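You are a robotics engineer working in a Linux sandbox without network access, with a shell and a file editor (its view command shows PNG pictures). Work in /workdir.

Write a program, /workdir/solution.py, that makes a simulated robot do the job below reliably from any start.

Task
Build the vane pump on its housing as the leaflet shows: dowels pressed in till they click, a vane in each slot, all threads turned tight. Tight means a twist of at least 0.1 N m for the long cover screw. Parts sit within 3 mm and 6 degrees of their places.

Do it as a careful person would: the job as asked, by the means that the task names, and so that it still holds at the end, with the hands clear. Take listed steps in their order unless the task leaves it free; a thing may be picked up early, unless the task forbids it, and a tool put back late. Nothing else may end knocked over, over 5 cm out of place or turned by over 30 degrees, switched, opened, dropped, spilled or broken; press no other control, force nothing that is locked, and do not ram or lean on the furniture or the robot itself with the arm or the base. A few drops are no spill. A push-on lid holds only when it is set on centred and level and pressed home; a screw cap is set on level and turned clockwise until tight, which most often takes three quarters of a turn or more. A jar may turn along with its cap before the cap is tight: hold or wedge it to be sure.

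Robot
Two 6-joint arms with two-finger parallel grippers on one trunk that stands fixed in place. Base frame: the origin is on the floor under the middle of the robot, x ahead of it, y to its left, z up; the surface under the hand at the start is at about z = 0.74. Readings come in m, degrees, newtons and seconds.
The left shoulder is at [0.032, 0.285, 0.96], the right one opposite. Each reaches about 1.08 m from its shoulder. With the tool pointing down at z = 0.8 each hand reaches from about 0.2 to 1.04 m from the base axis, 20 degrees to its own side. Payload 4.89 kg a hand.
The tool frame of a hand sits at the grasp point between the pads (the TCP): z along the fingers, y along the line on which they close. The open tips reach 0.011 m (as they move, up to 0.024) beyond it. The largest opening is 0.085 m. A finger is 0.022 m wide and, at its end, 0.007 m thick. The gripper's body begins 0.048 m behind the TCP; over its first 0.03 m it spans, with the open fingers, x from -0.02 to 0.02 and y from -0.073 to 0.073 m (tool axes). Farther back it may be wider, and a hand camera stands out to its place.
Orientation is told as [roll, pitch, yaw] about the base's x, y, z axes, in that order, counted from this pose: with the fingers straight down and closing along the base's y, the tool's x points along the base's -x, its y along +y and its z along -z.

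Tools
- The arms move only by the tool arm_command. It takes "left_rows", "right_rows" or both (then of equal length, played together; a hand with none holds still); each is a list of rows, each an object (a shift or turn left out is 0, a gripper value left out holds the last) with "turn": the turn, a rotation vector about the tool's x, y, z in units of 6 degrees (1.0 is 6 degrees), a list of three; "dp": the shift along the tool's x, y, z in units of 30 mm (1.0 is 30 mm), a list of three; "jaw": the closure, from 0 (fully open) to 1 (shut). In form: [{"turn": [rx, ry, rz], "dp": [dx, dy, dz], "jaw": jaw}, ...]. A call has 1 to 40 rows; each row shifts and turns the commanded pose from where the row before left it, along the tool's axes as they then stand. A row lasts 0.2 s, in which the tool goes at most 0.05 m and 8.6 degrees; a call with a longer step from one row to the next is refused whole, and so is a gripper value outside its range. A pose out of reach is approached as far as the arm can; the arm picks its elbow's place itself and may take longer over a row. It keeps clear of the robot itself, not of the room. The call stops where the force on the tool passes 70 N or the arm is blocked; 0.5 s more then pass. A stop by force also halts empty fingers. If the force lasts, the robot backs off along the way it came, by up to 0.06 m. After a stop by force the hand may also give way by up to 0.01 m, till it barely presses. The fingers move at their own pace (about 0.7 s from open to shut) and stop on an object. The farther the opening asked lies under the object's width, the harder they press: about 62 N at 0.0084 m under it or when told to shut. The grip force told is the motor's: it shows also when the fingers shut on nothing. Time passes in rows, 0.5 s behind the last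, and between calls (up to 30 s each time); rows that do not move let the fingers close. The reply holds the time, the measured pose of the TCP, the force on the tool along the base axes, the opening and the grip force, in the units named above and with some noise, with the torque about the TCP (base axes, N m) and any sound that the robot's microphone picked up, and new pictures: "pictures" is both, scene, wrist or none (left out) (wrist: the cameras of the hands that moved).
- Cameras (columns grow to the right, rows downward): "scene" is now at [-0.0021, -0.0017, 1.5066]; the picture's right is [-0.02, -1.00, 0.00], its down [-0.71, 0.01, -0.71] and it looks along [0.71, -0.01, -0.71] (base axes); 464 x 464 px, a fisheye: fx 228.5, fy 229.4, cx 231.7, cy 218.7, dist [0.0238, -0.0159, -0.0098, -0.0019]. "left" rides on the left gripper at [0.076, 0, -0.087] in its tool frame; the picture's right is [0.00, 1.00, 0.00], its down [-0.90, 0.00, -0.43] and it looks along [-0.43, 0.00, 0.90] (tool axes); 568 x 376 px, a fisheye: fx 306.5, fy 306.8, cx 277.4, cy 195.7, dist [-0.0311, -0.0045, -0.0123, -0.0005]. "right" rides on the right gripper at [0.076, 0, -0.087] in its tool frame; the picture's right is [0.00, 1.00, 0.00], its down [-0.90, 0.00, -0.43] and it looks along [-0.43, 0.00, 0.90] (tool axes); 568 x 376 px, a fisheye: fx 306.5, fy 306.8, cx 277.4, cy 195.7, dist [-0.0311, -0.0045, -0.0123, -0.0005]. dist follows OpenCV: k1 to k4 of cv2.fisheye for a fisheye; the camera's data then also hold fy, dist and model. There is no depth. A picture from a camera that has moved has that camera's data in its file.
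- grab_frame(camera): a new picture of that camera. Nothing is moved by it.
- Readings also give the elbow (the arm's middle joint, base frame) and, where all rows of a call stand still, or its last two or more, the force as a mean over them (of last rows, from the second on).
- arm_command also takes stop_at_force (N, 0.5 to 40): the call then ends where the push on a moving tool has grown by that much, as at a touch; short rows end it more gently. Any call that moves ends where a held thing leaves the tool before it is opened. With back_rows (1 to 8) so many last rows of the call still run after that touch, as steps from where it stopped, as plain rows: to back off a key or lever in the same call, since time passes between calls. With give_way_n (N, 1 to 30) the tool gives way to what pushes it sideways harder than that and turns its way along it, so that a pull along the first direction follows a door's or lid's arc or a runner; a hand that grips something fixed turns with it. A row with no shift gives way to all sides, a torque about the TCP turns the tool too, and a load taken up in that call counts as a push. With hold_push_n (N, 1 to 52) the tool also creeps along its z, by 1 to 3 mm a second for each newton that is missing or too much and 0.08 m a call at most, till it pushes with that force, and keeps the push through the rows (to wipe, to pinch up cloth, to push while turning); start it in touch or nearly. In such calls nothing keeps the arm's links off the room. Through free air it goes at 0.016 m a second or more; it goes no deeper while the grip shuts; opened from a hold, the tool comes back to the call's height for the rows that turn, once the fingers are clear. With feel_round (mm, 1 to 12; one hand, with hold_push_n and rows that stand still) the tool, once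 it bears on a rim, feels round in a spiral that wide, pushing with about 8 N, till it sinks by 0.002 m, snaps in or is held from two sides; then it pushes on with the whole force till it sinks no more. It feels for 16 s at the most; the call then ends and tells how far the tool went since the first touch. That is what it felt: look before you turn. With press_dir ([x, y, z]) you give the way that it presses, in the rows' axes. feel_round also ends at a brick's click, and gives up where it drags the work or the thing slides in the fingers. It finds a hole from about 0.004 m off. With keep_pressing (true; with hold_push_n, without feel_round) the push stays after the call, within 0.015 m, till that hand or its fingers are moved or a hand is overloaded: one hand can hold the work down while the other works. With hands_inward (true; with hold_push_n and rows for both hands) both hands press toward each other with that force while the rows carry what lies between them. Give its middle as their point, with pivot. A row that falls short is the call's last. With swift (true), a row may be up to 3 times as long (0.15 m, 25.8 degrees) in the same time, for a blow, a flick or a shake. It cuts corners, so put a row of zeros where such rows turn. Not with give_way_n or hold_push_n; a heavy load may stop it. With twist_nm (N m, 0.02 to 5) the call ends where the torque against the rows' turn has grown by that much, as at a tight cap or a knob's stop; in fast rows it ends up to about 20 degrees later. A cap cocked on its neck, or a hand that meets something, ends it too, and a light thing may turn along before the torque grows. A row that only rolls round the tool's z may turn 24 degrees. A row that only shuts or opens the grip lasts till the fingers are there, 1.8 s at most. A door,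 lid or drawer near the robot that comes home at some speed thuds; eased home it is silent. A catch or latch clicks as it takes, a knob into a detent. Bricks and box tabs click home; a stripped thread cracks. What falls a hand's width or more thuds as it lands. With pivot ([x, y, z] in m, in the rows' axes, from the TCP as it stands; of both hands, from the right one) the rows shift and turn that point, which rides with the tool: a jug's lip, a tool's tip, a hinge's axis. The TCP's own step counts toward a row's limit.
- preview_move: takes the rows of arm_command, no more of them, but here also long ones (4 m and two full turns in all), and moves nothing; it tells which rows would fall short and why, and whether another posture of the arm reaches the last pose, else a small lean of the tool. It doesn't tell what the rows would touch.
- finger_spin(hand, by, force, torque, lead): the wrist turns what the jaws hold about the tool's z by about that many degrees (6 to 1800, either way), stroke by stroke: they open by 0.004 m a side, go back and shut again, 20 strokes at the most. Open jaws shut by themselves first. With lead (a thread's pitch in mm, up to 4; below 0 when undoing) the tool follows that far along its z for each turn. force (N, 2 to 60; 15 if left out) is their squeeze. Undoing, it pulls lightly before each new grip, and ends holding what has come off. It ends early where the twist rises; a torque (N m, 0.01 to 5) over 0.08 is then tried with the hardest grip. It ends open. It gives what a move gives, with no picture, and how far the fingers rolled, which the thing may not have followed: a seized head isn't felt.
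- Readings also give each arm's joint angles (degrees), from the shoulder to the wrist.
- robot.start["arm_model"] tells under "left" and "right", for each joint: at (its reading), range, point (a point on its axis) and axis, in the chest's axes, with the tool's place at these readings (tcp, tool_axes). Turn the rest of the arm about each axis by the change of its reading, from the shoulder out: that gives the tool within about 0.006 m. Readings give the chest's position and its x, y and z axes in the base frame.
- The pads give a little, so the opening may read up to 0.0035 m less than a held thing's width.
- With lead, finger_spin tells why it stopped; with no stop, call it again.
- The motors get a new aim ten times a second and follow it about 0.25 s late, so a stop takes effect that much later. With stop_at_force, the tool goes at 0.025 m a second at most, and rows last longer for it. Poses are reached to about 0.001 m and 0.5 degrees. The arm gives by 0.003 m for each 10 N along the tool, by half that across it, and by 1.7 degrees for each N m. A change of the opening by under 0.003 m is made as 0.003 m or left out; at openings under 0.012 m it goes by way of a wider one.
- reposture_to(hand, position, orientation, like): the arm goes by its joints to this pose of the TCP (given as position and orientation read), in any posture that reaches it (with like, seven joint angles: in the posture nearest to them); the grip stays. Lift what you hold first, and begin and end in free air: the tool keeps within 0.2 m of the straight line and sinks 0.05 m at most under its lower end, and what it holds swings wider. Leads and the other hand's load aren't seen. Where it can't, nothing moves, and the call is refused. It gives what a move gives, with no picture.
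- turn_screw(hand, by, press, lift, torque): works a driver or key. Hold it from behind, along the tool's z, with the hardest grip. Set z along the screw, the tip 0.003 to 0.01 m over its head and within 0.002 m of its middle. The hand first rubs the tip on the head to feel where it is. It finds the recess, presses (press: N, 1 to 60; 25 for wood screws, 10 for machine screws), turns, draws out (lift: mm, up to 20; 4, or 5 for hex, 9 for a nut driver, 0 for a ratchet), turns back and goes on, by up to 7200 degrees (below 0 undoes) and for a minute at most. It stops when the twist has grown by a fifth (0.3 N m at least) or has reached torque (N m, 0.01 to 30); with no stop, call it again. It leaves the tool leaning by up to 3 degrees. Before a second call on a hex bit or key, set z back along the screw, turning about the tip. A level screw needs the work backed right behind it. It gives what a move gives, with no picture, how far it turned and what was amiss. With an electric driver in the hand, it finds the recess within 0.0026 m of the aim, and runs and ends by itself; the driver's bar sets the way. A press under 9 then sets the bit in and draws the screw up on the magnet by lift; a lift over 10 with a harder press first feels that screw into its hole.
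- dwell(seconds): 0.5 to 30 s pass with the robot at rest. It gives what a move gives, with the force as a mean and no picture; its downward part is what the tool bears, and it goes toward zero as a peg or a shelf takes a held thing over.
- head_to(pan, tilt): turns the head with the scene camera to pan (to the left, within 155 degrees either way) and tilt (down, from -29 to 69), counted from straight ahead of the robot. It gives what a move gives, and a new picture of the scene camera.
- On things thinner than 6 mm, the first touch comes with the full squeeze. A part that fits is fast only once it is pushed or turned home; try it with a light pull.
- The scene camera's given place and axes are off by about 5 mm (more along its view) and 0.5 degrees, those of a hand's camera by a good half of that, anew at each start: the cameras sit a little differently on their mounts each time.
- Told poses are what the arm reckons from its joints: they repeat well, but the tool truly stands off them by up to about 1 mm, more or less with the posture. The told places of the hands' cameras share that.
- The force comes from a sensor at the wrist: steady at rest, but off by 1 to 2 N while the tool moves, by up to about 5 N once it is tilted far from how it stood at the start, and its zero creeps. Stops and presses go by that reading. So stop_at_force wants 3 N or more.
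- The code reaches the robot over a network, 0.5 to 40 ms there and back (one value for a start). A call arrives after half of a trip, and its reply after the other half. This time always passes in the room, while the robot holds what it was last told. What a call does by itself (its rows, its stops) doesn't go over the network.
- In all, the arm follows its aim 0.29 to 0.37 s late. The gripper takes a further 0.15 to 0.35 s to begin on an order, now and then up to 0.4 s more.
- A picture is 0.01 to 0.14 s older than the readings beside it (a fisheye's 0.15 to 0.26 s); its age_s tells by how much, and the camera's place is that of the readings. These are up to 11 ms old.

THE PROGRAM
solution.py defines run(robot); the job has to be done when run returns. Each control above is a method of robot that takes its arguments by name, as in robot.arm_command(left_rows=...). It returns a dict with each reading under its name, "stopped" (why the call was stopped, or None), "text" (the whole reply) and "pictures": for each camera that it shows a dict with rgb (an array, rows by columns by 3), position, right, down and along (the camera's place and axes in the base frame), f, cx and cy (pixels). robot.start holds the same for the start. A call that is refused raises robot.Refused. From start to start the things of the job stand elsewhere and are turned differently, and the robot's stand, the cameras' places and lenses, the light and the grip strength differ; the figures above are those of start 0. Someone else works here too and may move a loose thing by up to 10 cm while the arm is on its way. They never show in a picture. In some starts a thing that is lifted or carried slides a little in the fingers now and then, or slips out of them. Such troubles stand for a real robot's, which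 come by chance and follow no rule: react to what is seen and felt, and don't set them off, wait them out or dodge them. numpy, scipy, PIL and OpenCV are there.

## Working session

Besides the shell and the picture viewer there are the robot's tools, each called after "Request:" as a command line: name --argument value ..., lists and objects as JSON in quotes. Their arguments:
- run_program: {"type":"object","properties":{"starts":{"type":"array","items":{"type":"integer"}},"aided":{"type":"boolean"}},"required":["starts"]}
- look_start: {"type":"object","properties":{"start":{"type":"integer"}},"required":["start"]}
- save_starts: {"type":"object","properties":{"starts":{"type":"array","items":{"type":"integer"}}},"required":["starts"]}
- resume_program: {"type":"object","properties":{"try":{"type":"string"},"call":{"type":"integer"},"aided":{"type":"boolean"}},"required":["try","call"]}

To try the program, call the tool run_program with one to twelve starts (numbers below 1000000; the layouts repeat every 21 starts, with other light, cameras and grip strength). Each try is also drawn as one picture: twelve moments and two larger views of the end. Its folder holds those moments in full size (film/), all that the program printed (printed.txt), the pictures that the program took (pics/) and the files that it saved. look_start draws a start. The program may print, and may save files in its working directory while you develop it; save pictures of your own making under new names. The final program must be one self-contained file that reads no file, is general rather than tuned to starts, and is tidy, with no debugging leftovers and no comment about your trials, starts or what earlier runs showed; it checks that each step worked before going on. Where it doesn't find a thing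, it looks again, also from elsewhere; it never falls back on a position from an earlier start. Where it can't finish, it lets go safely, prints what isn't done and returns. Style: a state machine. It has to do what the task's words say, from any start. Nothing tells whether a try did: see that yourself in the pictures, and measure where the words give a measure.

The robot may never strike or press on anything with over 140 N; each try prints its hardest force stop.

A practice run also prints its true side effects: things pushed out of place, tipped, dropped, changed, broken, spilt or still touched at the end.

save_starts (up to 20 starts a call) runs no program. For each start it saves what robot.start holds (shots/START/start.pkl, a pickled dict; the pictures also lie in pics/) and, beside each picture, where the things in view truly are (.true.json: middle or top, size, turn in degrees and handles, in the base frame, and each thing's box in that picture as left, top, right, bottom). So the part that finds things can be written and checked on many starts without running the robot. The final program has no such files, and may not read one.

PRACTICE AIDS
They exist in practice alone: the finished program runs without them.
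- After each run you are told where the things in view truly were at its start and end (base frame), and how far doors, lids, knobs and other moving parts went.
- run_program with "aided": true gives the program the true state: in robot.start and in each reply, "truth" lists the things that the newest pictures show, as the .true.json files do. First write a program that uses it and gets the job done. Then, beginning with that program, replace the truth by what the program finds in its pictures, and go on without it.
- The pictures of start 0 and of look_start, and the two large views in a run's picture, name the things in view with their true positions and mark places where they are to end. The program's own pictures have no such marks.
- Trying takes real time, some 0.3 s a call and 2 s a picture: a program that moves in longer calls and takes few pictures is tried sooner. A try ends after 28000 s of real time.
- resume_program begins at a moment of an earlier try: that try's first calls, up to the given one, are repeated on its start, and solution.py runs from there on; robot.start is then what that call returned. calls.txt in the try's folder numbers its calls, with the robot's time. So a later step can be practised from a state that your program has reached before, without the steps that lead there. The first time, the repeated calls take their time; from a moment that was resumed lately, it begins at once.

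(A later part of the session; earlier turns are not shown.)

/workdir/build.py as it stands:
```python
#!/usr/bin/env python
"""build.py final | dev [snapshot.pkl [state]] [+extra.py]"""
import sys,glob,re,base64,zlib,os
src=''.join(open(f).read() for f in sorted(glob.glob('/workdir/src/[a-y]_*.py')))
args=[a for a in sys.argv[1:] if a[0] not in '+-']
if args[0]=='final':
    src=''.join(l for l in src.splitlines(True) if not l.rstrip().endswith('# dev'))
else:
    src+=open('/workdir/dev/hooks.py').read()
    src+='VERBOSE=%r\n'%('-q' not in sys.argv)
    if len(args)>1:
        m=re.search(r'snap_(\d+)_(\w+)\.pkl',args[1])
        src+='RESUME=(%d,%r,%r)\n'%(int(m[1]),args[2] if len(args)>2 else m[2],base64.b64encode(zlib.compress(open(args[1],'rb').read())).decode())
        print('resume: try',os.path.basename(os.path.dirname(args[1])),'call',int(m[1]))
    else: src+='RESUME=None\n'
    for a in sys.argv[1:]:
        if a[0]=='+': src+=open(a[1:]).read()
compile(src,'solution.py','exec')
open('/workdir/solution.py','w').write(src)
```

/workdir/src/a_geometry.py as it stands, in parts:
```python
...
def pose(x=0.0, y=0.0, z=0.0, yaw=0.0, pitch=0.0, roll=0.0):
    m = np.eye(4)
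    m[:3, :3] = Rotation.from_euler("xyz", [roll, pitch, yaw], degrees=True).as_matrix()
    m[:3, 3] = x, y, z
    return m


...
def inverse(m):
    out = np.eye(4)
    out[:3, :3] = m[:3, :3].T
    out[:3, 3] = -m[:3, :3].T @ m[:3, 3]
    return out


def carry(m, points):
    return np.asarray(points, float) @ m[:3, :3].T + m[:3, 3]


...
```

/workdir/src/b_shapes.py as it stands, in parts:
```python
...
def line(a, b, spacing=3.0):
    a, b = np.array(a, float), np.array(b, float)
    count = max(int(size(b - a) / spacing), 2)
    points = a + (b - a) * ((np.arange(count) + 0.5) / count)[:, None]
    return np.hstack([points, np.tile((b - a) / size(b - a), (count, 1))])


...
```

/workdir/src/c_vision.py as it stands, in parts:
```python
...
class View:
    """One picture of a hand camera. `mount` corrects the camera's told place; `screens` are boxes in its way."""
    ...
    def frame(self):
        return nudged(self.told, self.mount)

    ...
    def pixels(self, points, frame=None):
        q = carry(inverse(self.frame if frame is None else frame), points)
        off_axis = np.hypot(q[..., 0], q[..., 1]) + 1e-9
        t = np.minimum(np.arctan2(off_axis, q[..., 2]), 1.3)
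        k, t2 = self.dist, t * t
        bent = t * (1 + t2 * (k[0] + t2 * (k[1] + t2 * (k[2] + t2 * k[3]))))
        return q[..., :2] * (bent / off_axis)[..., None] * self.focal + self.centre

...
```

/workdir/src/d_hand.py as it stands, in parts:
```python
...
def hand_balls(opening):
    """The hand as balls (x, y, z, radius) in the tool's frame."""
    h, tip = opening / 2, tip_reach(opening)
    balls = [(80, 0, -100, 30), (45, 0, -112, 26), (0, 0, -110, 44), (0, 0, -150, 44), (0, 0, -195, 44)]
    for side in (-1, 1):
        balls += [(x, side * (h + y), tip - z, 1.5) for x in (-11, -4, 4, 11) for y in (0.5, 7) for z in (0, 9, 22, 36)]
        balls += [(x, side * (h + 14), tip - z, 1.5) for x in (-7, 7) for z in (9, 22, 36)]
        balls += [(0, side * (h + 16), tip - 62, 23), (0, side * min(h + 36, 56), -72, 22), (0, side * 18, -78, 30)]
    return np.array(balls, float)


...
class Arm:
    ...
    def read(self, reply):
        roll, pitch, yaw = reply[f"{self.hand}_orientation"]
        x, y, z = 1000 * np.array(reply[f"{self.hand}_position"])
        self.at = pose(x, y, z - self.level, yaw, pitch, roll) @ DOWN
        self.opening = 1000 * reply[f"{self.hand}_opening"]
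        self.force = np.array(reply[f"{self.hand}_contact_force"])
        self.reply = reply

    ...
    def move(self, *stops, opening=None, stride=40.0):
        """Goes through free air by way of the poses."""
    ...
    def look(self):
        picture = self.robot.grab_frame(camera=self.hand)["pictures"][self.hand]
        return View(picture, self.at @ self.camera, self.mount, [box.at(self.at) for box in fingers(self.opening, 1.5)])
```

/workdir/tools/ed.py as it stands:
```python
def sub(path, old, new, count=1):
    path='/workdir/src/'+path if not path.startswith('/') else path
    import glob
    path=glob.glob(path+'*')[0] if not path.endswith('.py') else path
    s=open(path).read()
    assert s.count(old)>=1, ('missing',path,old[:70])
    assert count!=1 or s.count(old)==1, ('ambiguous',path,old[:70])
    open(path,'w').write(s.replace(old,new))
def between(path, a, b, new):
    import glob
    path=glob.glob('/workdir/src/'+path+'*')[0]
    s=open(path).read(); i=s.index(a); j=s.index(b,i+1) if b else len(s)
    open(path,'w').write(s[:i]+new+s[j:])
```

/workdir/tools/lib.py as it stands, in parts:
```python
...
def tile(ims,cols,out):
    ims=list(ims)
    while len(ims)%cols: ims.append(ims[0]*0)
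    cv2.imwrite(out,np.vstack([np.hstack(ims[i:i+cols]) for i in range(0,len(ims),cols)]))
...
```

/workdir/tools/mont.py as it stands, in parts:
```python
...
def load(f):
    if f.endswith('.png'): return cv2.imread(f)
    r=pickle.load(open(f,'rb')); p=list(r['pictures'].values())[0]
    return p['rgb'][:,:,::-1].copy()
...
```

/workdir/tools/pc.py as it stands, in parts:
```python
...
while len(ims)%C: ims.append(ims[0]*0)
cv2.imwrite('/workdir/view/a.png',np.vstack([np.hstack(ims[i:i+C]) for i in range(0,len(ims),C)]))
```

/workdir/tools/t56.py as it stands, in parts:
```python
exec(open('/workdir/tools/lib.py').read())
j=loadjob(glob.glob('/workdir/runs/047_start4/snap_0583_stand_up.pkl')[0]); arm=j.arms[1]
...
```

```bash
cd /workdir && cat src/e_bench.py; cat tools/lib.py; cat dev/hooks.py; ls dev tools
```

```text
# --------------------------------------------------------------------------------------------------- the bench

BENCH_X, BENCH_Y = (590.0, 1190.0), (-640.0, 640.0)  # where things are searched for
TALLEST = TABLE + 280.0  # anything unknown on the bench is taken to be this high
LOOSE = (HOUSING, SEAL, PLATE, RING, ROTOR, COVER)
RACKS = (DOWEL_RACK, VANE_RACK, SCREW_RACK)
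STOCK = {  # what each rack holds, and where
    DOWEL_RACK: (DOWEL, [pose(x, 0, 13) for x in (-46, -12)]),
    VANE_RACK: (VANE, [pose(x, y, 4, 90) for y in (20, -20) for x in (40, 0, -40)]),
    SCREW_RACK: (SCREW, [pose(x, 0, 4) for x in (20, -20)]),
    STAND: (DRIVER, [pose(0, 0, 6)]),
}


@dataclass(eq=False)
class Thing:
    shape: Shape
    pose: np.ndarray
    host: "Thing" = None  # the rack or the housing that it belongs in now, if any
    seat: np.ndarray = None  # its pose in the host's frame
    hold: "Hold" = None  # how it was last taken
    grip: np.ndarray = None  # the tool's pose in its frame, while it is held
    girth: float = 0.0  # the opening that was read when it was gripped
    fast: bool = False  # pressed home or turned tight
    strayed: bool = False  # it is not known where or how it lies
    misses: int = 0  # how often in a row it was not where it was thought to be
    searches: int = 0  # how often it has been searched for since it was last moved
    drags: int = 0  # how often it has been dragged since it was last held

    @property
    def stands(self):
        return self.grip is None and not self.strayed and (self.host is None or self.host.stands)

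    def boxes(self):
        return [box.at(self.pose) for box in self.shape.solids]

    def stray(self):
        self.grip, self.host, self.strayed, self.misses = None, None, True, 0

    def missed(self, how):
        """The setback for not meeting the thing where it was thought to be. The second time it counts as strayed."""
        self.misses += 1
        if (self.misses > 1 or self.shape.tilt) and self.shape not in (HOUSING, *STOCK):
            self.stray()
        return Setback(f"the {self.shape.name} {how}")

    def take_as(self, shape):
        """Describes the held thing by another of its lies."""
        change = self.shape.lie @ inverse(shape.lie)
        self.shape, self.pose, self.grip = shape, self.pose @ change, inverse(change) @ self.grip


class Bench:
    """What is known to stand on the bench, and how far a hand keeps off it."""
    CELL = 5.0

    def __init__(self):
        self.things = []
        self.grid = plan_grid((450.0, 1350.0), (-800.0, 800.0), TABLE, self.CELL)
        self.room = np.full(self.grid.shape[:2], 1000.0)  # the distance to the nearest unknown thing
        self.top = np.ones(self.grid.shape[:2])  # the distance to the nearest place that is not bench top

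    def all(self, shape):
        return [thing for thing in self.things if thing.shape is shape]

    def one(self, shape):
        return next(iter(self.all(shape)), None)

    def riders(self, thing):
        return [other for other in self.things if other.host is thing and other.grip is None]

    def displaced(self, shape, m):
        """The loose things that can no longer be where they were, if the shape has that pose."""
        boxes = [box.at(m) for box in shape.solids]
        return [thing for thing in self.things if thing.stands and thing.host is None and thing.shape in LOOSE[1:]
                and any(box.distance(own.lattice(6.0)).min() < -3 for box in boxes for own in thing.boxes())]

    def vacancies(self, shape):
        """The rack that holds that kind of thing, if any, and its free seats."""
        for rack in self.things:
            kind, seats = STOCK.get(rack.shape, (None, []))
            if kind is shape:
                return rack, [seat for seat in seats if all(apart(seat, rider.seat) > 5 for rider in self.riders(rack))]
        return None, []

    def shift(self, thing, m):
        """Notes a standing thing's new pose; what stands in it goes along."""
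        thing.pose, thing.strayed = m, False
        for rider in self.riders(thing):
            rider.pose = m @ rider.seat

    def boxes(self, ignore=()):
        return [box for thing in self.things if thing.stands and thing not in ignore for box in thing.boxes()]

    def chart(self, groups):
        """Marks as taken whatever is neither the top's own colour nor a known thing."""
        known = [box.grown(9) for box in self.boxes()]
        bare, other, hidden = (np.zeros(self.grid.shape[:2], bool) for _ in range(3))
        for views in groups:
            colour = top_colour(views)
            for view in views:
                image, seen = view.plan(self.grid)
                behind = np.any([box.hides(view.frame[:3, 3], self.grid) for box in known], 0)
                bare |= seen & ~behind & is_top(image, colour)
                other |= seen & ~behind & ~is_top(image, colour)
                hidden |= seen & behind
        top = (bare | hidden & ~other).astype(np.uint8)
        top = cv2.morphologyEx(cv2.morphologyEx(top, cv2.MORPH_OPEN, np.ones((3, 3))), cv2.MORPH_CLOSE, np.ones((4, 4)))
        _, labels, stats, _ = cv2.connectedComponentsWithStats(top)
        top = (labels == 1 + stats[1:, cv2.CC_STAT_AREA].argmax()).astype(np.uint8)
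        if any(thing.strayed for thing in self.things):  # it shows as a small hole in the top
            _, labels, stats, _ = cv2.connectedComponentsWithStats(1 - top)
            top[stats[labels, cv2.CC_STAT_AREA] < 300] = 1
        between_sides = (np.cumsum(top, 1) > 0) & (np.cumsum(top[:, ::-1], 1)[:, ::-1] > 0)
        far = self.grid[..., 0] > 1000
        taken = (top == 0) & (np.cumsum(top, 0) > 12) & (between_sides | far)
        taken = cv2.morphologyEx(taken.astype(np.uint8), cv2.MORPH_OPEN, np.ones((4, 4)))
        self.room = self.CELL * cv2.distanceTransform(1 - taken, cv2.DIST_L2, 5)
        self.top = self.CELL * cv2.distanceTransform(top, cv2.DIST_L2, 5)

    def rule_out(self, m, radius):
        """Nothing is to be put down round that place till the next chart."""
        self.top = np.minimum(self.top, np.linalg.norm(self.grid[..., :2] - m[:2, 3], axis=-1) - radius)

    def cells(self, points):
        index = np.round((points[..., :2] - self.grid[0, 0, :2]) / self.CELL).astype(int)
        return tuple(np.clip(index[..., i], 0, self.room.shape[i] - 1) for i in (0, 1))

    def room_round(self, shape, ignore=()):
        """A function that tells, for a pose of the shape, how much free top lies round each point of its footprint."""
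        boxes = self.boxes([*ignore, *(rider for thing in ignore for rider in self.riders(thing))])
        room = np.min([self.top] + [box.distance(self.grid + (0, 0, box.frame[2, 3] - TABLE)) for box in boxes], 0)
        points = np.unique(np.vstack([box.lattice(12.0) for box in shape.solids]).round() * (1, 1, 0), axis=0)
        return lambda m: room[self.cells(carry(m, points))]

    def spots(self, shape, candidates, ignore=()):
        """Those of the poses in which the shape would stand free on the top, each with the room round it."""
        room_round = self.room_round(shape, ignore)
        spots = [(float(room_round(m).min()), m) for m in candidates]
        return [spot for spot in spots if spot[0] > 8]

    def clearance(self, balls, ignore=(), floor=TABLE):
        centres, radii = balls[:, :3] + (0, 0, 1.2), balls[:, 3]  # fingertips may skim what a thing lies on
        unknown = np.hypot(self.room[self.cells(centres)], np.maximum(centres[:, 2] - TALLEST, 0))
        gaps = [unknown - 5, centres[:, 2] - floor] + [box.distance(centres) for box in self.boxes(ignore)]
        return float((np.min(gaps, 0) - radii).min())

    def allows(self, arm, way, opening, ignore=(), margin=0.0, load=(), floor=TABLE):
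        """Whether the arm can take all these poses without touching anything; `load` are more balls on the tool."""
        hand = np.vstack([hand_balls(opening), *load])
        balls = []
        for tool in way:
            posture = arm.posture(tool)
            if not posture.possible:
                return False
            balls += [posture.balls, np.c_[carry(tool, hand[:, :3]), hand[:, 3]]]
        return not balls or self.clearance(np.vstack(balls), ignore, floor) > margin + 10 * (not arm.calibrated)

    def route(self, arm, goal, opening):
        """The stops of a clear way to the pose, or None."""
        start, load = arm.aim, []
        if arm.held:
            points = np.vstack([box.at(inverse(arm.held.grip)).lattice(12.0) for box in arm.held.shape.solids])
            load = [np.c_[points, np.zeros(len(points))]]

        def over(m, height, draw_in):
            toward = np.array([60.0, 420.0 * arm.side, m[2, 3]]) - m[:3, 3]
            return shifted(m, draw_in * toward / size(toward) + (0, 0, max(height - m[2, 3], 0)))

        routes = [[goal]] + [[over(start, height, a), over(goal, height, b), goal]
                             for a, b in ((0, 0), (0, 60), (60, 0), (60, 60), (150, 150))
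                             for height in (TABLE + 130, TABLE + 190, TABLE + 270, TABLE + 340)]
        for stops in routes:
            way = [m for a, b in zip([start] + stops, stops) for m in arm.between(a, b, 12.0, 6.0)]
            inner = [m for m in way if min(size(m[:3, 3] - end[:3, 3]) for end in (start, goal)) > 30]
            middle = [m for m in way if min(apart(m, end) for end in (start, goal)) > 90]
            if (self.allows(arm, way, opening, margin=-1.0, load=load)
                    and self.allows(arm, inner, opening, margin=10.0, load=load)
                    and self.allows(arm, middle, opening, load=load, floor=TABLE + 58)):
                return [b for a, b in zip([start] + stops, stops) if b is goal or size(step_between(a, b)) > 1]
        return None
import glob,pickle,time,sys
trace=lambda *a,**k: None
_src=''.join(open(f).read() for f in sorted(glob.glob('/workdir/src/[a-y]_*.py')))
exec(compile(_src,'lib','exec'),globals())
CAM_IN_TOOL=np.eye(4); CAM_IN_TOOL[:3,:3]=np.array([[0,1,0],[-.9043,0,-.427],[-.427,0,.9043]]).T; CAM_IN_TOOL[:3,3]=76,0,-87
def loadview(f,mount=None,opening=85.2):
    r=pickle.load(open(f,'rb')); p=list(r['pictures'].values())[0]
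    v=View(p,told_place(p),np.zeros(6) if mount is None else mount,[])
    v.tool=v.told@inverse(CAM_IN_TOOL); v.screens=[b.at(v.tool) for b in fingers(opening,2.0)]
    v.truth=r.get('truth'); return v
def overlay(v,items,S=2,crop=None,flip=True):
    im=cv2.resize(v.rgb.clip(0,255).astype(np.uint8)[:,:,::-1],None,fx=S,fy=S,interpolation=cv2.INTER_CUBIC)
    allq=[]
    for shape,m in items:
        P=carry(m,shape.seen_from(carry(inverse(m),v.frame[:3,3]))[:,:3]); ok=v.sees(P,[c.at(m) for c in shape.cores]); q=v.pixels(P); allq.append(q)
        for p,o in zip(q,ok):
            if np.abs(p).max()<2000: cv2.circle(im,tuple(np.round(((p+.5)*S-.5)*16).astype(int)),13,(0,0,255) if o else (255,0,255),-1,cv2.LINE_AA,4)
    if crop:
        c=np.vstack(allq).mean(0)*S; w,h=crop
        x0=int(np.clip(c[0]-w/2,0,im.shape[1]-w)); y0=int(np.clip(c[1]-h/2,0,im.shape[0]-h)); im=im[y0:y0+h,x0:x0+w]
    return im[::-1,::-1].copy() if flip else im
def tile(ims,cols,out):
    ims=list(ims)
    while len(ims)%cols: ims.append(ims[0]*0)
    cv2.imwrite(out,np.vstack([np.hstack(ims[i:i+cols]) for i in range(0,len(ims),cols)]))
def show(m): return '(%.1f %.1f %.1f y%.1f l%.1f)'%(*m[:3,3],yaw_of(m),lean_of(m))

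def loadjob(f):
    G=globals(); SH={v.name+('%.0f/%.0f'%(v.tilt,v.height) if v.tilt else ''):v for v in G.values() if isinstance(v,Shape)}
    class U(pickle.Unpickler):
        def persistent_load(s,p): return {"S":lambda:SH.get(p[1:],STAND),"R":lambda:None,"C":lambda:G[p[1:]],"D":lambda:None}[p[0]]()
    j=Job.__new__(Job); j.__dict__.update(U(open(f,'rb')).load()); return j


# ---- development hooks
import pickle as _pickle, base64 as _b64, zlib as _zlib, traceback as _tb, time as _time
_S = {"calls": 0, "time": 0.0, "fits": [], "truth": None}
def show(m): return '(%.1f %.1f %.1f y%.1f l%.1f)' % (*m[:3, 3], yaw_of(m), lean_of(m))
_LOG = open("log.txt", "w", buffering=1)
def trace(text): _LOG.write("%4d #%-3d %s\n" % (_S["calls"], len(_S["fits"]) - 1, text))
class _Robot:
    def __init__(s, r): s._r = r; s.start = r.start; s.Refused = r.Refused
    def __getattr__(s, n):
        f = getattr(s._r, n)
        def g(**k):
            _S["calls"] += 1
            if _S["calls"] - _S.get("first", 0) > _S.get("most", 1100): raise RuntimeError("dev guard: too many calls")
            r = f(**k)
            _S["time"] = r.get("time", _S["time"])
            if r.get("truth"): _S["truth"] = r["truth"]
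            extra = [l for l in r["text"].split("\n") if n != "grab_frame" and not l.startswith(("time", "left_", "right_", "chest", "head", "stopped", "Stopped")) and l.strip() and "joints allow" not in l and "stops so far" not in l]
            st = r.get("stopped")
            if st and "changed by as much as was asked" in st: st = None
            extra = [l for l in extra if l != r.get("stopped")]
            if st or extra: trace("      [%s] %s %s" % (n, str(st)[:250], " | ".join(extra)[:400]))
            return r
        return g
_view_init = View.__init__
def _vi(self, *a): _view_init(self, *a); self.call = _S["calls"]
View.__init__ = _vi
_fit = fit
def _shape_data(sh): return dict(name=sh.name, face=sh.face, more=sh.more, period=sh.period, rods=[vars(r) for r in sh.rods], solids=[(b.frame, b.half) for b in sh.solids], cores=[(b.frame, b.half) for b in sh.cores])
def fit(views, shape, guess, *a, **k):
    k.update(zip(("play", "reaches", "boxes"), a))
    vs = [dict(call=v.call, told=v.told.copy(), mount=v.mount.copy(), screens=[(b.frame, b.half) for b in v.screens]) for v in views]
    r = _fit(views, shape, guess, **k)
    if shape.tilt or len(_S["fits"]) > 1500: return r
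    if "boxes" in k: k = dict(k, boxes=[(b.frame, b.half) for b in k["boxes"]])
    _S["fits"].append(dict(call=_S["calls"], views=vs, shape=_shape_data(shape), guess=guess.copy(), k=k, pose=r.pose.copy(), support=r.support, seen=r.seen))
    return r
def _sn(v): return v.name + ("%.0f/%.0f" % (v.tilt, v.height) if v.tilt else "")
_SHAPES = {_sn(v): v for v in list(globals().values()) if isinstance(v, Shape)}
class _P(_pickle.Pickler):
    def persistent_id(s, o):
        if isinstance(o, Shape) and _SHAPES.get(_sn(o)) is o: return "S" + _sn(o)
        if isinstance(o, _Robot): return "R"
        if isinstance(o, type) and o.__name__ in globals() and globals()[o.__name__] is o and o.__module__ == __name__: return "C" + o.__name__
        if isinstance(o, dict) and "text" in o and "stopped" in o: return "D"
_NAMES = {"housing": "vane pump housing", "lip seal": "lip seal", "port plate": "bronze port plate", "cam ring": "cam ring", "rotor": "slotted rotor", "cover": "vane pump cover", "vane": "carbon vane", "dowel": "stepped dowel", "screw": "long cover screw", "driver": "electric cross screwdriver"}
_look = Workplace.look
def _lk(self, arm):
    v = _look(self, arm)
    T = _S["truth"]
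    if T:
        for th in self.bench.things:
            if th.strayed or th.shape.name not in _NAMES or (th.host is not None and th.host.grip is not None): continue
            c = carry(th.pose, (0, 0, 153 if th.shape is DRIVER else th.shape.height / 2))
            ts = [t for t in T if t["name"] == _NAMES[th.shape.name]]
            if not ts: continue
            t = min(ts, key=lambda t: size(1000 * np.array(t["centre"]) - c)); d = 1000 * np.array(t["centre"]) - c
            many = th.shape in (VANE, DOWEL, SCREW)
            if th is arm.held:
                if size(d) > 2.2 or t["tilt"] > (3 if th.shape is VANE else 2): trace(f"   ?? HELD {th.shape.name} off(tool) {np.round(arm.at[:3, :3].T @ d, 1)} tilt {t['tilt']} dyaw {wrapped(t['yaw'] - yaw_of(th.pose), th.shape.period or 1):.0f}")
            elif (size(d) > 8 and not many) or t["tilt"] > 3:
                key = (id(th), tuple(t["centre"]))
                if key not in _S: _S[key] = 1; trace(f"   ?? MOVED {th.shape.name} by {np.round(d)} at {t['centre']} yaw {t['yaw']} tilt {t['tilt']}")
    return v
Workplace.look = _lk
def snapshot(job, state):
    if state == "choose": return
    if state not in ("take_stock", "calibrate"): job.overview = []
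    trace("== %s  t=%.0f cpu=%.0f" % (state, _S["time"], _time.process_time()))
    with open("snap_%04d_%s.pkl" % (_S["calls"], state), "wb") as f: _P(f).dump(job.__dict__)
def run(robot):
    robot = _Robot(robot)
    job = Job.__new__(Job)
    try:
        if RESUME:
            import io
            class U(_pickle.Unpickler):
                def persistent_load(s, p): return {"S": lambda: _SHAPES[p[1:]], "R": lambda: robot, "C": lambda: globals()[p[1:]], "D": lambda: robot.start}[p[0]]()
            try: job.__init__(robot)
            except KeyError: pass
            job.__dict__.update(U(io.BytesIO(_zlib.decompress(_b64.b64decode(RESUME[2])))).load())
            _S["calls"] = _S["first"] = RESUME[0]
            job.run(RESUME[1])
        else:
            job.__init__(robot); job.run()
    except Exception as e: trace(_tb.format_exc()); print("EXC", repr(e))
    finally: _pickle.dump(_S["fits"], open("fits.pkl", "wb"))

_release = Workplace.release
def _rl(self, arm, m, widen):
    if _S["truth"]: self.look(arm)
    return _release(self, arm, m, widen)
Workplace.release = _rl

_seen = []
_alook = Arm.look
def _al(self):
    v = _alook(self); _seen[:] = (_S["truth"] or []) + _seen[:60]; return v
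Arm.look = _al
def _truths(kind, pool=None):
    return [(np.round(1000 * np.array(t["centre"])).astype(int).tolist(), t["yaw"], t["tilt"]) for t in (pool or _S["truth"] or []) if t["name"] == _NAMES[kind.name]]
_found = Job.found
def _fd(self, thing, shape, m):
    r = _found(self, thing, shape, m)
    c = carry(m @ thing.shape.lie, (0, 0, thing.shape.upright.height / 2))
    ts = sorted(_truths(thing.shape.upright), key=lambda t: size(np.array(t[0]) - c))
    trace(f"   FOUND {thing.shape.name} {thing.shape.tilt} {np.round(c, 1)} yaw {yaw_of(m):.0f} host {thing.host and thing.host.shape.name} truth {ts[:1]}")
    return r
Job.found = _fd
_likely = likely_lies
def likely_lies(views, kind, xs, ys, bench):
    r = _likely(views, kind, xs, ys, bench); boxes = bench.boxes()
    _S["n"] = _S.get("n", 0) + 1
    d = dict(kind=kind.name, xs=xs, ys=ys, boxes=[(b.frame, b.half) for b in boxes], truth=_truths(kind),
             views=[dict(told=v.told, mount=v.mount, screens=[(b.frame, b.half) for b in v.screens]) for v in views])
    _pickle.dump(d, open("lies_%02d.pkl" % _S["n"], "wb"))
    trace(f"      lies {_S['n']}: " + "; ".join(f"{s.tilt:.0f} ({m.pose[0,3]:.0f} {m.pose[1,3]:.0f} {m.pose[2,3]:.0f} y{yaw_of(m.pose):.0f}) {m.support:.2f}" for m, s in r[:3])
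          + f" truth {[t for t in d['truth'] if t[2] > 3 or kind not in (VANE, DOWEL, SCREW)]}")
    return r
dev:
base.py
hooks.py
o.py
p.py
p0.py
p2.py
s1.py
s2.py
stop.py
x0.py
x1.py
x10.py
x11.py
x12.py
x2.py
x3.py
x4.py
x5.py
x6.py
x7.py
x8.py
x9.py
y1.py

tools:
ba1.py
ba2.py
cam.py
cands.pkl
dbg.py
e1.py
ed.py
edge.py
kin.py
lib.py
lies.py
mont.py
o2.py
pc.py
sd.sh
st.sh
t1.py
t10.py
t11.py
t12.py
t13.py
t14.py
t15.py
t2.py
t20.py
t21.py
t22.py
t23.py
t24.py
t25.py
t26.py
t27.py
t28.py
t29.py
t3.py
t30.py
t31.py
t32.py
t33.py
t34.py
t4.py
t40.py
t41.py
t42.py
t43.py
t44.py
t45.py
t46.py
t5.py
t50.py
t51.py
t52.py
t53.py
t54.py
t55.py
t56.py
t57.py
t6.py
t7.py
t8.py
t9.py
truth.py
vw.py
```

```bash
cd /workdir && cat > solution.py <<'E'
def run(robot):
    print(robot.start["text"])
    r = robot.dwell(seconds=1.0)
    print([l for l in r["text"].split("\n") if l.startswith("left_") and "joint" not in l and "elbow" not in l])
    robot.grab_frame(camera="left")
    import numpy as np
    from scipy.spatial.transform import Rotation as R
    for k in range(6):
        ro, pi, ya = r["left_orientation"]
        m = R.from_euler("xyz", [ro, pi, ya], degrees=True).as_matrix() @ np.diag([-1, 1, -1])
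        r = robot.arm_command(left_rows=[{"dp": (m.T @ [0, 0, -1.0 / 30]).tolist()}, {}, {}, {}])
        print(r["left_position"], r["left_contact_force"], r["left_wrist_torque"], r["stopped"])
    robot.grab_frame(camera="left")
E
```

```text
(no output)
```

Request:
resume_program --try "061_start54" --call 413

```text
start 54: the program ran to its end; ended at 780 s after 9 calls; force stops 0; side effects: vp ring is still touched; picture: runs/063_start54/film.png
truly, at the start (base frame, m): vane pump housing middle [0.771, 0.02, 0.757], turned -24.0 degrees; lip seal middle [0.998, -0.031, 0.744], turned 114.0 degrees; bronze port plate middle [0.757, 0.256, 0.744], turned 121.0 degrees; cam ring middle [0.929, 0.123, 0.75], turned -101.0 degrees; slotted rotor middle [1.007, 0.026, 0.765], turned 88.0 degrees; carbon vane middle [0.89, -0.08, 0.754], turned 0.0 degrees; carbon vane middle [0.89, -0.12, 0.754], turned 0.0 degrees; carbon vane middle [0.89, -0.16, 0.754], turned 0.0 degrees; carbon vane middle [0.93, -0.12, 0.754], turned 0.0 degrees; carbon vane middle [0.93, -0.16, 0.754], turned 0.0 degrees; vane pump cover middle [0.761, -0.145, 0.752], turned 46.0 degrees; stepped dowel middle [0.92, 0.358, 0.776], turned -90.0 degrees; stepped dowel middle [0.92, 0.324, 0.776], turned -90.0 degrees; long cover screw middle [0.92, -0.23, 0.768], turned -90.0 degrees; long cover screw middle [0.92, -0.27, 0.768], turned -90.0 degrees; electric cross screwdriver middle [0.9, -0.371, 0.899], turned 0.0 degrees
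truly, at the end (base frame, m): vane pump housing middle [0.721, -0.009, 0.757], turned -92.0 degrees; bronze port plate middle [0.721, -0.009, 0.778], turned 88.0 degrees; cam ring middle [0.721, -0.009, 0.792], turned 88.0 degrees; slotted rotor middle [0.721, -0.009, 0.788], turned 88.0 degrees; carbon vane middle [0.86, 0.06, 0.742], turned -60.0 degrees; vane pump cover middle [0.761, -0.145, 0.752], turned 46.0 degrees; vane pump leaflet middle [1.148, 0.089, 0.873], turned -89.0 degrees; electric cross screwdriver middle [0.9, -0.371, 0.899], turned 0.0 degrees; way bar (green end pushed in: it drives in; red: o middle [0.9, -0.376, 0.848], slid to 0.005 (shut -0.005, open 0.005)
truly, parts that move: way bar (green end pushed in: it drives in; red: o slides from -5 (shut) to 5 (open) mm: 5 at the start, 5 to 5 on the way, 5 at the end; electric cross screwdriver shaft turns from 0 (shut) to 360 (open) degrees: 0 at the start, 0 to 0 on the way, 0 at the end
time: 769.4
left_position: [0.8468, 0.0514, 0.7737]
left_orientation: [0.0, 43.9, -149.7]
left_contact_force: [3.2, 1.8, 1.0]
left_wrist_torque: [-0.28, 0.4, -0.01]
left_opening: 0.0195
left_gripper_force: 0.0
left_joint angles: [25.4, 63.9, 0.0, 65.1, 157.4, 125.0, -133.4]
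left_elbow: [0.402, 0.2501, 1.1469]
right_position: [0.5499, -0.4499, 1.0794]
right_orientation: [0.1, 0.0, 0.1]
right_contact_force: [0.0, 1.2, -0.6]
right_wrist_torque: [-0.17, 0.01, -0.01]
right_opening: 0.0239
right_gripper_force: 0.1
right_joint angles: [-19.4, -2.0, 0.0, 101.3, 99.2, 90.0, -19.5]
right_elbow: [0.0481, -0.4089, 1.3849]
left joints allow a turn about the tool's z of: [40.0, -300.0]
chest position: [0.0, -0.0001, 0.96]
chest axes: [[1.0, 0.0, -0.0001], [0.0, 1.0, 0.0], [0.0001, 0.0, 1.0]]
head pan, tilt: [2.6, 42.7]
stopped in row 3 (left hand): the force on the tool changed by as much as was asked; the commanded pose now lies on the row's line, as far along as the tool got
['left_position: [0.8467, 0.0514, 0.7738]', 'left_orientation: [0.0, 44.1, -149.7]', 'left_contact_force: [3.2, 1.8, 0.4]', 'left_mean force: [3.08, 1.88, 0.54]', 'left_wrist_torque: [-0.26, 0.36, -0.01]', 'left_opening: 0.0195', 'left_gripper_force: 0.0']
[0.8466, 0.0515, 0.7728] [3.5, 1.8, 1.5] [-0.32, 0.47, 0.01] None
[0.8464, 0.0518, 0.7722] [4.4, 1.5, 3.4] [-0.38, 0.67, 0.06] None
[0.8465, 0.0517, 0.7717] [4.6, 1.7, 4.7] [-0.45, 0.81, 0.04] None
[0.8464, 0.0515, 0.7712] [4.8, 1.7, 5.5] [-0.45, 0.89, 0.06] None
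[0.8466, 0.0513, 0.7705] [5.1, 1.6, 6.8] [-0.49, 1.02, 0.09] None
[0.8465, 0.0517, 0.7698] [4.7, 1.3, 6.2] [-0.46, 0.94, 0.09] None
```

View /workdir/runs/063_start54/film.png

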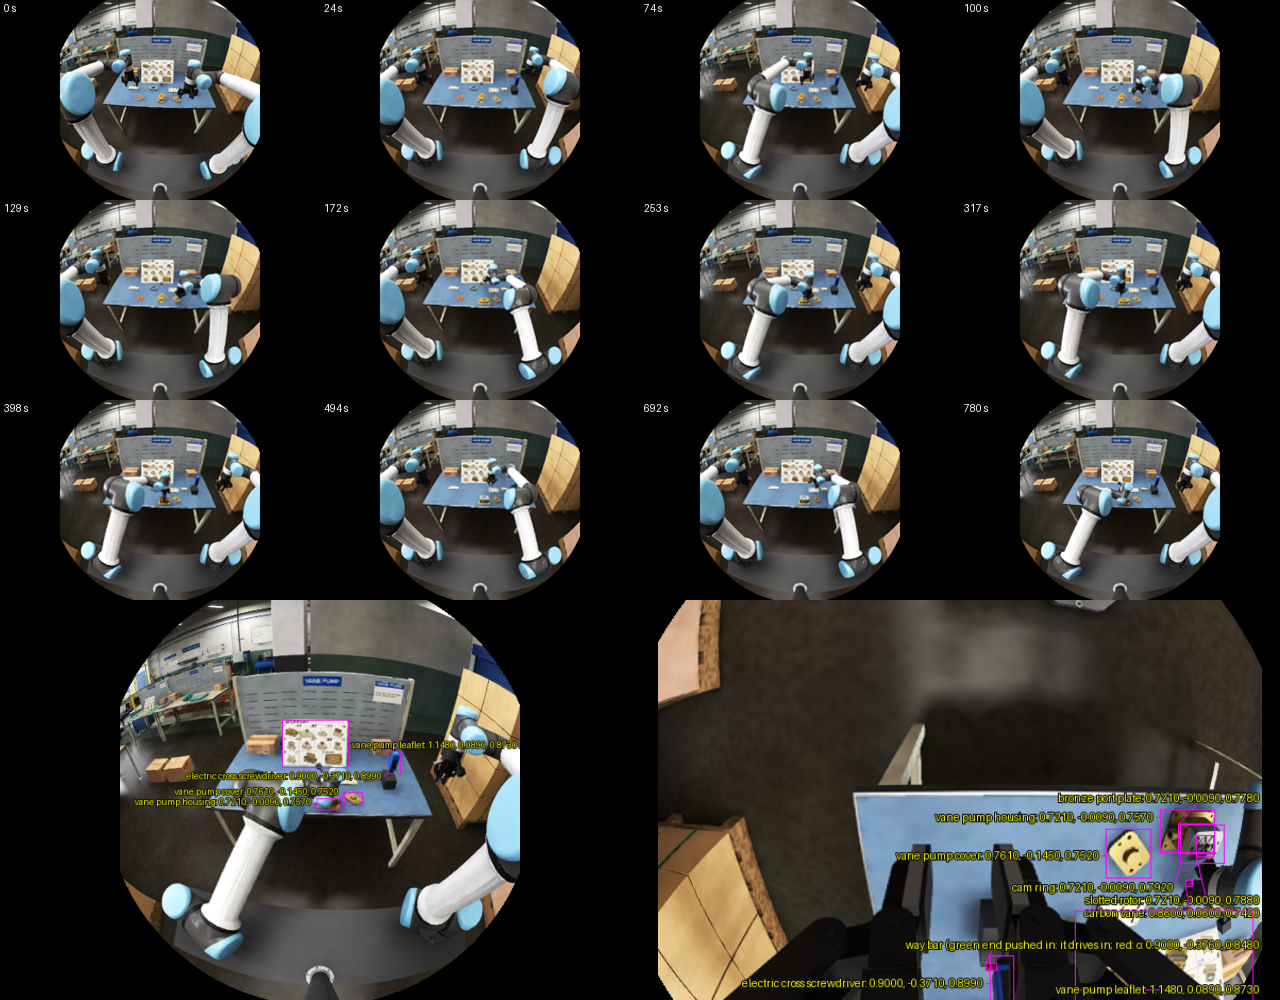

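```bash
cd /workdir && cat > dev/x13.py <<'E'

def run(robot):
    L, R = Arm(robot, "left"), Arm(robot, "right")
    L.move(pose(700, 250, 1000) @ DOWN)
    out = []
    for yaw in (0, 90, -90):
        L.move(pose(700, 50, 900, roll=-40) @ pose(yaw=yaw) @ DOWN, opening=20.0)
        for dx in ((0,) if yaw else (0, -60, 60)):
            R.move(pose(700 + dx, -10, 1140, yaw=90, pitch=-25) @ DOWN)
            v = R.look()
            out.append((v.rgb, v.told, L.at, L.opening, robot.grab_frame(camera="right")["pictures"]["right"]))
        R.move(pose(700, -150, 1200, yaw=90, pitch=-25) @ DOWN)
    _pickle.dump(out, open("out.pkl", "wb"))
E
./build.py dev +dev/x13.py -q; sed -n 1,60p src/c_vision.py
```

```text
# ------------------------------------------------------------------------------------------------------ vision

def told_place(picture):
    u, _, vt = np.linalg.svd(np.array([picture["right"], picture["down"], picture["along"]], float).T)
    m = pose(*1000 * np.asarray(picture["position"]))
    m[:3, :3] = u @ vt
    return m


class View:
    """One picture of a hand camera. `mount` corrects the camera's told place; `screens` are boxes in its way."""

    def __init__(self, picture, told, mount, screens):
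        self.rgb = picture["rgb"].astype(np.float32)
        self.told = told
        self.focal = np.array([picture["f"], picture["fy"]])
        self.centre = np.array([picture["cx"], picture["cy"]])
        self.dist = picture["dist"]
        self.mount = mount
        self.screens = screens

    @property
    def frame(self):
        return nudged(self.told, self.mount)

    def screened(self, boxes):
        view = copy.copy(self)
        view.screens = self.screens + boxes
        return view

    def within(self, frame):
        """The view with its place told in that frame."""
        view = copy.copy(self)
        view.told, view.screens = inverse(frame) @ self.told, [box.at(inverse(frame)) for box in self.screens]
        return view

    def unshaded(self):
        """The view with hues alone, in which neither shadows nor highlights make edges."""
        view = copy.copy(self)
        view.rgb = 700 * self.rgb / (self.rgb.sum(-1, keepdims=True) + 20)
        return view

    def pixels(self, points, frame=None):
        q = carry(inverse(self.frame if frame is None else frame), points)
        off_axis = np.hypot(q[..., 0], q[..., 1]) + 1e-9
        t = np.minimum(np.arctan2(off_axis, q[..., 2]), 1.3)
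        k, t2 = self.dist, t * t
        bent = t * (1 + t2 * (k[0] + t2 * (k[1] + t2 * (k[2] + t2 * k[3]))))
        return q[..., :2] * (bent / off_axis)[..., None] * self.focal + self.centre

    def sees(self, points, boxes=(), border=6):
        uv = self.pixels(points)
        height, width = self.rgb.shape[:2]
        seen = (uv > border).all(-1) & (uv[..., 0] < width - border) & (uv[..., 1] < height - border)
        seen &= np.linalg.norm((uv - self.centre) / self.focal, axis=-1) < 0.93
        eye = self.frame[:3, 3]
        for box in itertools.chain(self.screens, boxes):
            seen &= ~box.hides(eye, points)
```

Request:
run_program --starts '[0]' --aided true

```text
start 0: the program ran to its end; ended at 33 s after 22 calls; force stops 0; side effects: none; picture: runs/064_start0/film.png
truly, at the start (base frame, m): vane pump housing middle [0.76, -0.256, 0.757], turned -158.0 degrees; lip seal middle [0.979, 0.449, 0.744], turned 163.0 degrees; bronze port plate middle [0.737, 0.361, 0.744], turned -107.0 degrees; cam ring middle [0.747, -0.01, 0.75], turned -33.0 degrees; slotted rotor middle [0.715, 0.138, 0.765], turned 98.0 degrees; carbon vane middle [0.84, -0.08, 0.754], turned 0.0 degrees; carbon vane middle [0.84, -0.12, 0.754], turned 0.0 degrees; carbon vane middle [0.84, -0.16, 0.754], turned 0.0 degrees; carbon vane middle [0.88, -0.08, 0.754], turned 0.0 degrees; carbon vane middle [0.88, -0.12, 0.754], turned 0.0 degrees; carbon vane middle [0.88, -0.16, 0.754], turned 0.0 degrees; vane pump cover middle [0.838, 0.147, 0.752], turned -127.0 degrees; stepped dowel middle [0.87, 0.358, 0.776], turned -90.0 degrees; stepped dowel middle [0.87, 0.324, 0.776], turned -90.0 degrees; long cover screw middle [0.87, -0.23,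 0.768], turned -90.0 degrees; long cover screw middle [0.87, -0.27, 0.768], turned -90.0 degrees
truly, at the end (base frame, m): vane pump housing middle [0.76, -0.256, 0.757], turned -158.0 degrees; bronze port plate middle [0.737, 0.361, 0.744], turned -107.0 degrees; cam ring middle [0.747, -0.01, 0.75], turned -33.0 degrees; slotted rotor middle [0.715, 0.138, 0.765], turned 98.0 degrees; carbon vane middle [0.84, -0.08, 0.754], turned 0.0 degrees; carbon vane middle [0.84, -0.12, 0.754], turned 0.0 degrees; carbon vane middle [0.84, -0.16, 0.754], turned 0.0 degrees; carbon vane middle [0.88, -0.08, 0.754], turned 0.0 degrees; carbon vane middle [0.88, -0.12, 0.754], turned 0.0 degrees; carbon vane middle [0.88, -0.16, 0.754], turned 0.0 degrees; vane pump cover middle [0.838, 0.147, 0.752], turned -127.0 degrees; long cover screw middle [0.87, -0.23, 0.768], turned -90.0 degrees; long cover screw middle [0.87, -0.27, 0.768], turned -90.0 degrees; vane pump leaflet middle [1.071, 0.089, 0.873], turned -78.0 degrees; electric cross screwdriver middle [0.85, -0.371, 0.899], turned 0.0 degrees; way bar (green end pushed in: it drives in; red: o middle [0.85, -0.376, 0.848], slid to 0.005 (shut -0.005, open 0.005)
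truly, parts that move: way bar (green end pushed in: it drives in; red: o slides from -5 (shut) to 5 (open) mm: 5 at the start, 5 to 5 on the way, 5 at the end
```

```bash
cd /workdir && cat > tools/t60.py <<'E'
exec(open('/workdir/tools/lib.py').read())
out=pickle.load(open('/workdir/runs/064_start0/out.pkl','rb'))
ims=[]
for rgb,told,at,op,p in [out[i] for i in (0,1,3,4)]:
    v=View(p,told,np.zeros(6),[])
    # rectified view in the plane through the left tool's axis that faces the camera
    look=inverse(at)[:3,:3]@v.frame[:3,2]; ax=0 if abs(look[1])>abs(look[0]) else 1
    a,z=np.meshgrid(np.arange(-120,120,.5),np.arange(-300,40,.5))
    P=np.zeros(a.shape+(3,)); P[...,ax]=a; P[...,2]=z
    uv=v.pixels(carry(at,P)).astype(np.float32)
    im=cv2.remap(v.rgb,uv[...,0],uv[...,1],cv2.INTER_CUBIC).clip(0,255)
    im=(255*(im/255)**.6).astype(np.uint8)[:,:,::-1].copy()
    for b in hand_balls(op):
        if b[3]>5: cv2.circle(im,(int((b[ax]+120)*2),int((b[2]+300)*2)),int(b[3]*2),(0,0,255),1)
    for zz in range(-300,40,50): cv2.putText(im,str(zz),(2,(zz+300)*2+4),0,.4,(0,255,255)); cv2.line(im,(35,(zz+300)*2),(50,(zz+300)*2),(0,255,255))
    for aa in range(-100,101,50): cv2.putText(im,'xy'[ax]+str(aa),((aa+120)*2-10,670),0,.4,(0,255,255))
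    ims.append(im)
tile(ims,4,'/workdir/view/a.png')
E
python tools/t60.py
```

```text
(no output)
```

View /workdir/view/a.png

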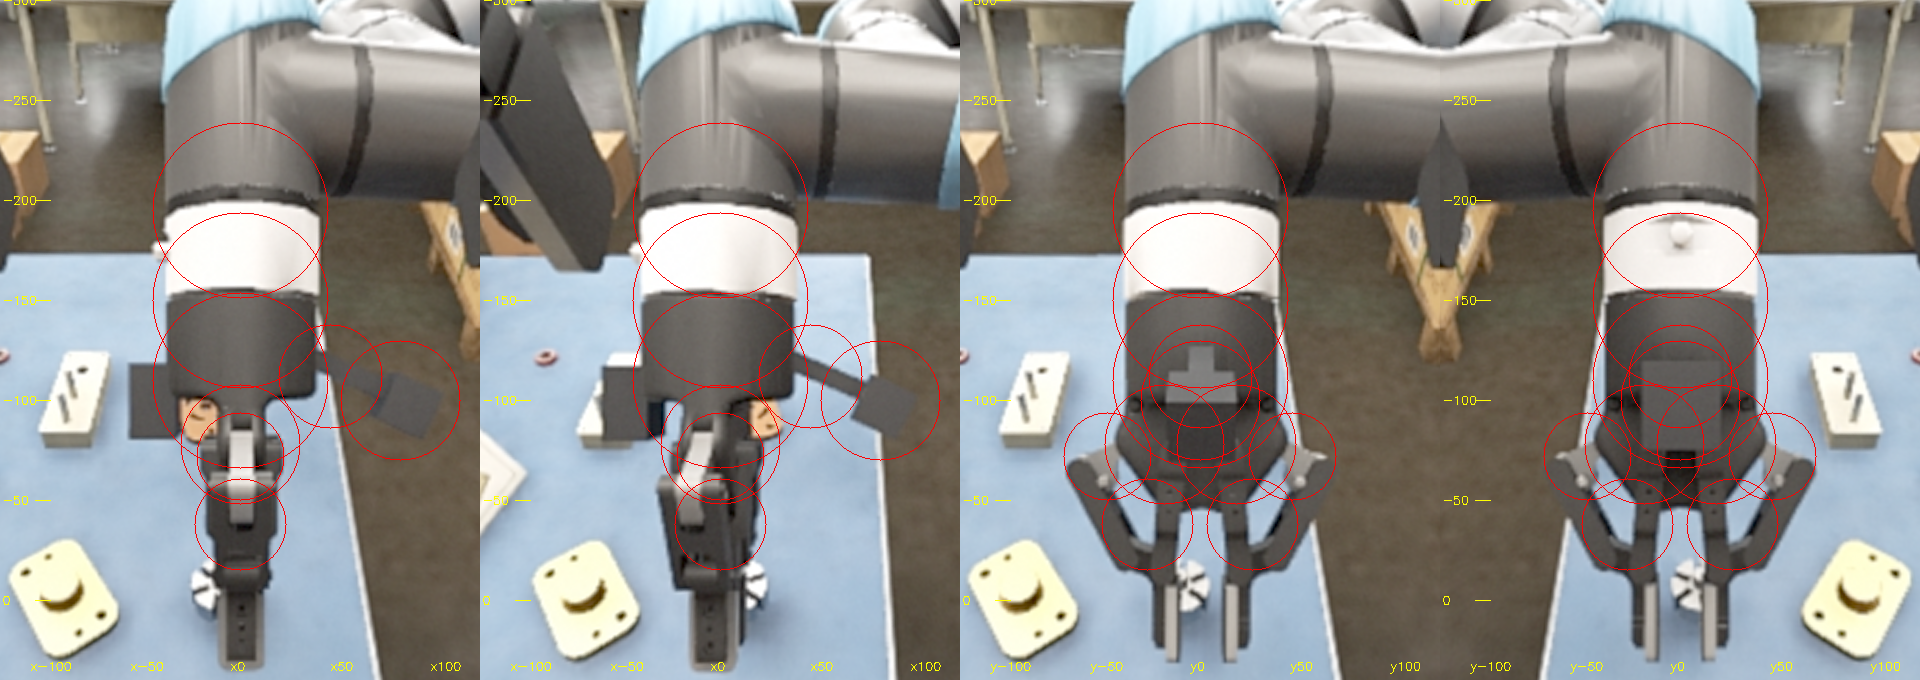

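```bash
cd /workdir && cp -r src src_old6 && python - <<'E'
exec(open('tools/ed.py').read())
sub('d','''    balls = [(80, 0, -100, 30), (45, 0, -112, 26), (0, 0, -110, 44), (0, 0, -150, 44), (0, 0, -195, 44)]
    for side in (-1, 1):
''','''    balls = [(80, 0, -100, 30), (45, 0, -112, 26), (0, 0, -110, 44), (0, 0, -150, 44), (0, 0, -195, 44)]
    balls += [(-49, y, z, 7) for y in (-13, 0, 13) for z in (-86, -99, -112)]  # the block across from the camera
    for side in (-1, 1):
''')
sub('d','''        balls += [(0, side * (h + 16), tip - 62, 23), (0, side * min(h + 36, 56), -72, 22), (0, side * 18, -78, 30)]
''','''        balls += [(0, side * (h + 16), tip - 62, 23), (0, side * min(h + 36, 56), -72, 22), (0, side * 18, -78, 30),
                  (0, side * min(h + 33, 60), -48, 13)]
''')
E
cat tools/t42.py; cat runs/061_start59/printed.txt; ls runs | grep -E "start(17|38)$"; grep -n "DRIVER\b" src/b_shapes.py; sed -n '/^DRIVER/,/^$/p' src/b_shapes.py
```

```text
import lib
from lib import *
import os,re
runs=[d for d in sorted(glob.glob('/workdir/runs/039_start*'))+sorted(glob.glob('/workdir/runs/04[0-7]_start*'))]
done=set()
for d in runs[::-1]:
    lay=int(re.search(r'start(\d+)',d)[1])%21
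    fs=sorted(glob.glob(d+'/snap_*_set_seal.pkl'))
    if lay in done or not fs: continue
    try: j=loadjob(fs[0])
    except Exception as e: continue
    done.add(lay); out=[]; drv=j.bench.one(DRIVER)
    for th in j.bench.things:
        if th.shape in (SEAL,PLATE,RING,ROTOR,COVER,SCREW):
                h=HOLDS[th.shape]
                goals=[raised(j.housing.pose@m,80) for m in turned_alike(th.shape,pose(0,0,30))]
                p=j.plan(th,goals,h,h.grips(h.steepest)); 
                if p is None: out.append((th.shape.name,None)); continue
                hb=hand_balls(h.width+h.spare); t=th.pose@p.grip
                g=min((b.distance(carry(m,hb[:,:3]))-hb[:,3]).min() for b in drv.boxes() for m in (t,backed(t,35),backed(t,70)))
                ga=min((b.distance(P[:,:3])-P[:,3]).min() for b in drv.boxes() for P in [p.arm.posture(t).balls])
                ok=j.bench.route(p.arm,backed(t,70),h.width+h.spare) is not None
                if min(g,ga)<28 or not ok: out.append((th.shape.name,round(g),round(ga),ok,show(t@DOWN)))
    print(lay,os.path.basename(d),out,flush=True)
move_housing: the housing is out of reach
move_housing: the housing is out of reach
The pump is built.
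033_start17
047_start17
048_start17
049_start38
180:DRIVER = Shape("driver", all_round(np.vstack(CROSS), 4),
DRIVER = Shape("driver", all_round(np.vstack(CROSS), 4),
               [block(42, 42, 86, 220), block(16, 60, 94, 110), block(16, 16, 64, 86), block(6, 6, 0, 64)], period=360.0,
               more=LABEL, rods=[Rod(3.0, 8.0, 40.0)], cores=[block(40, 40, 116, 217)])
```

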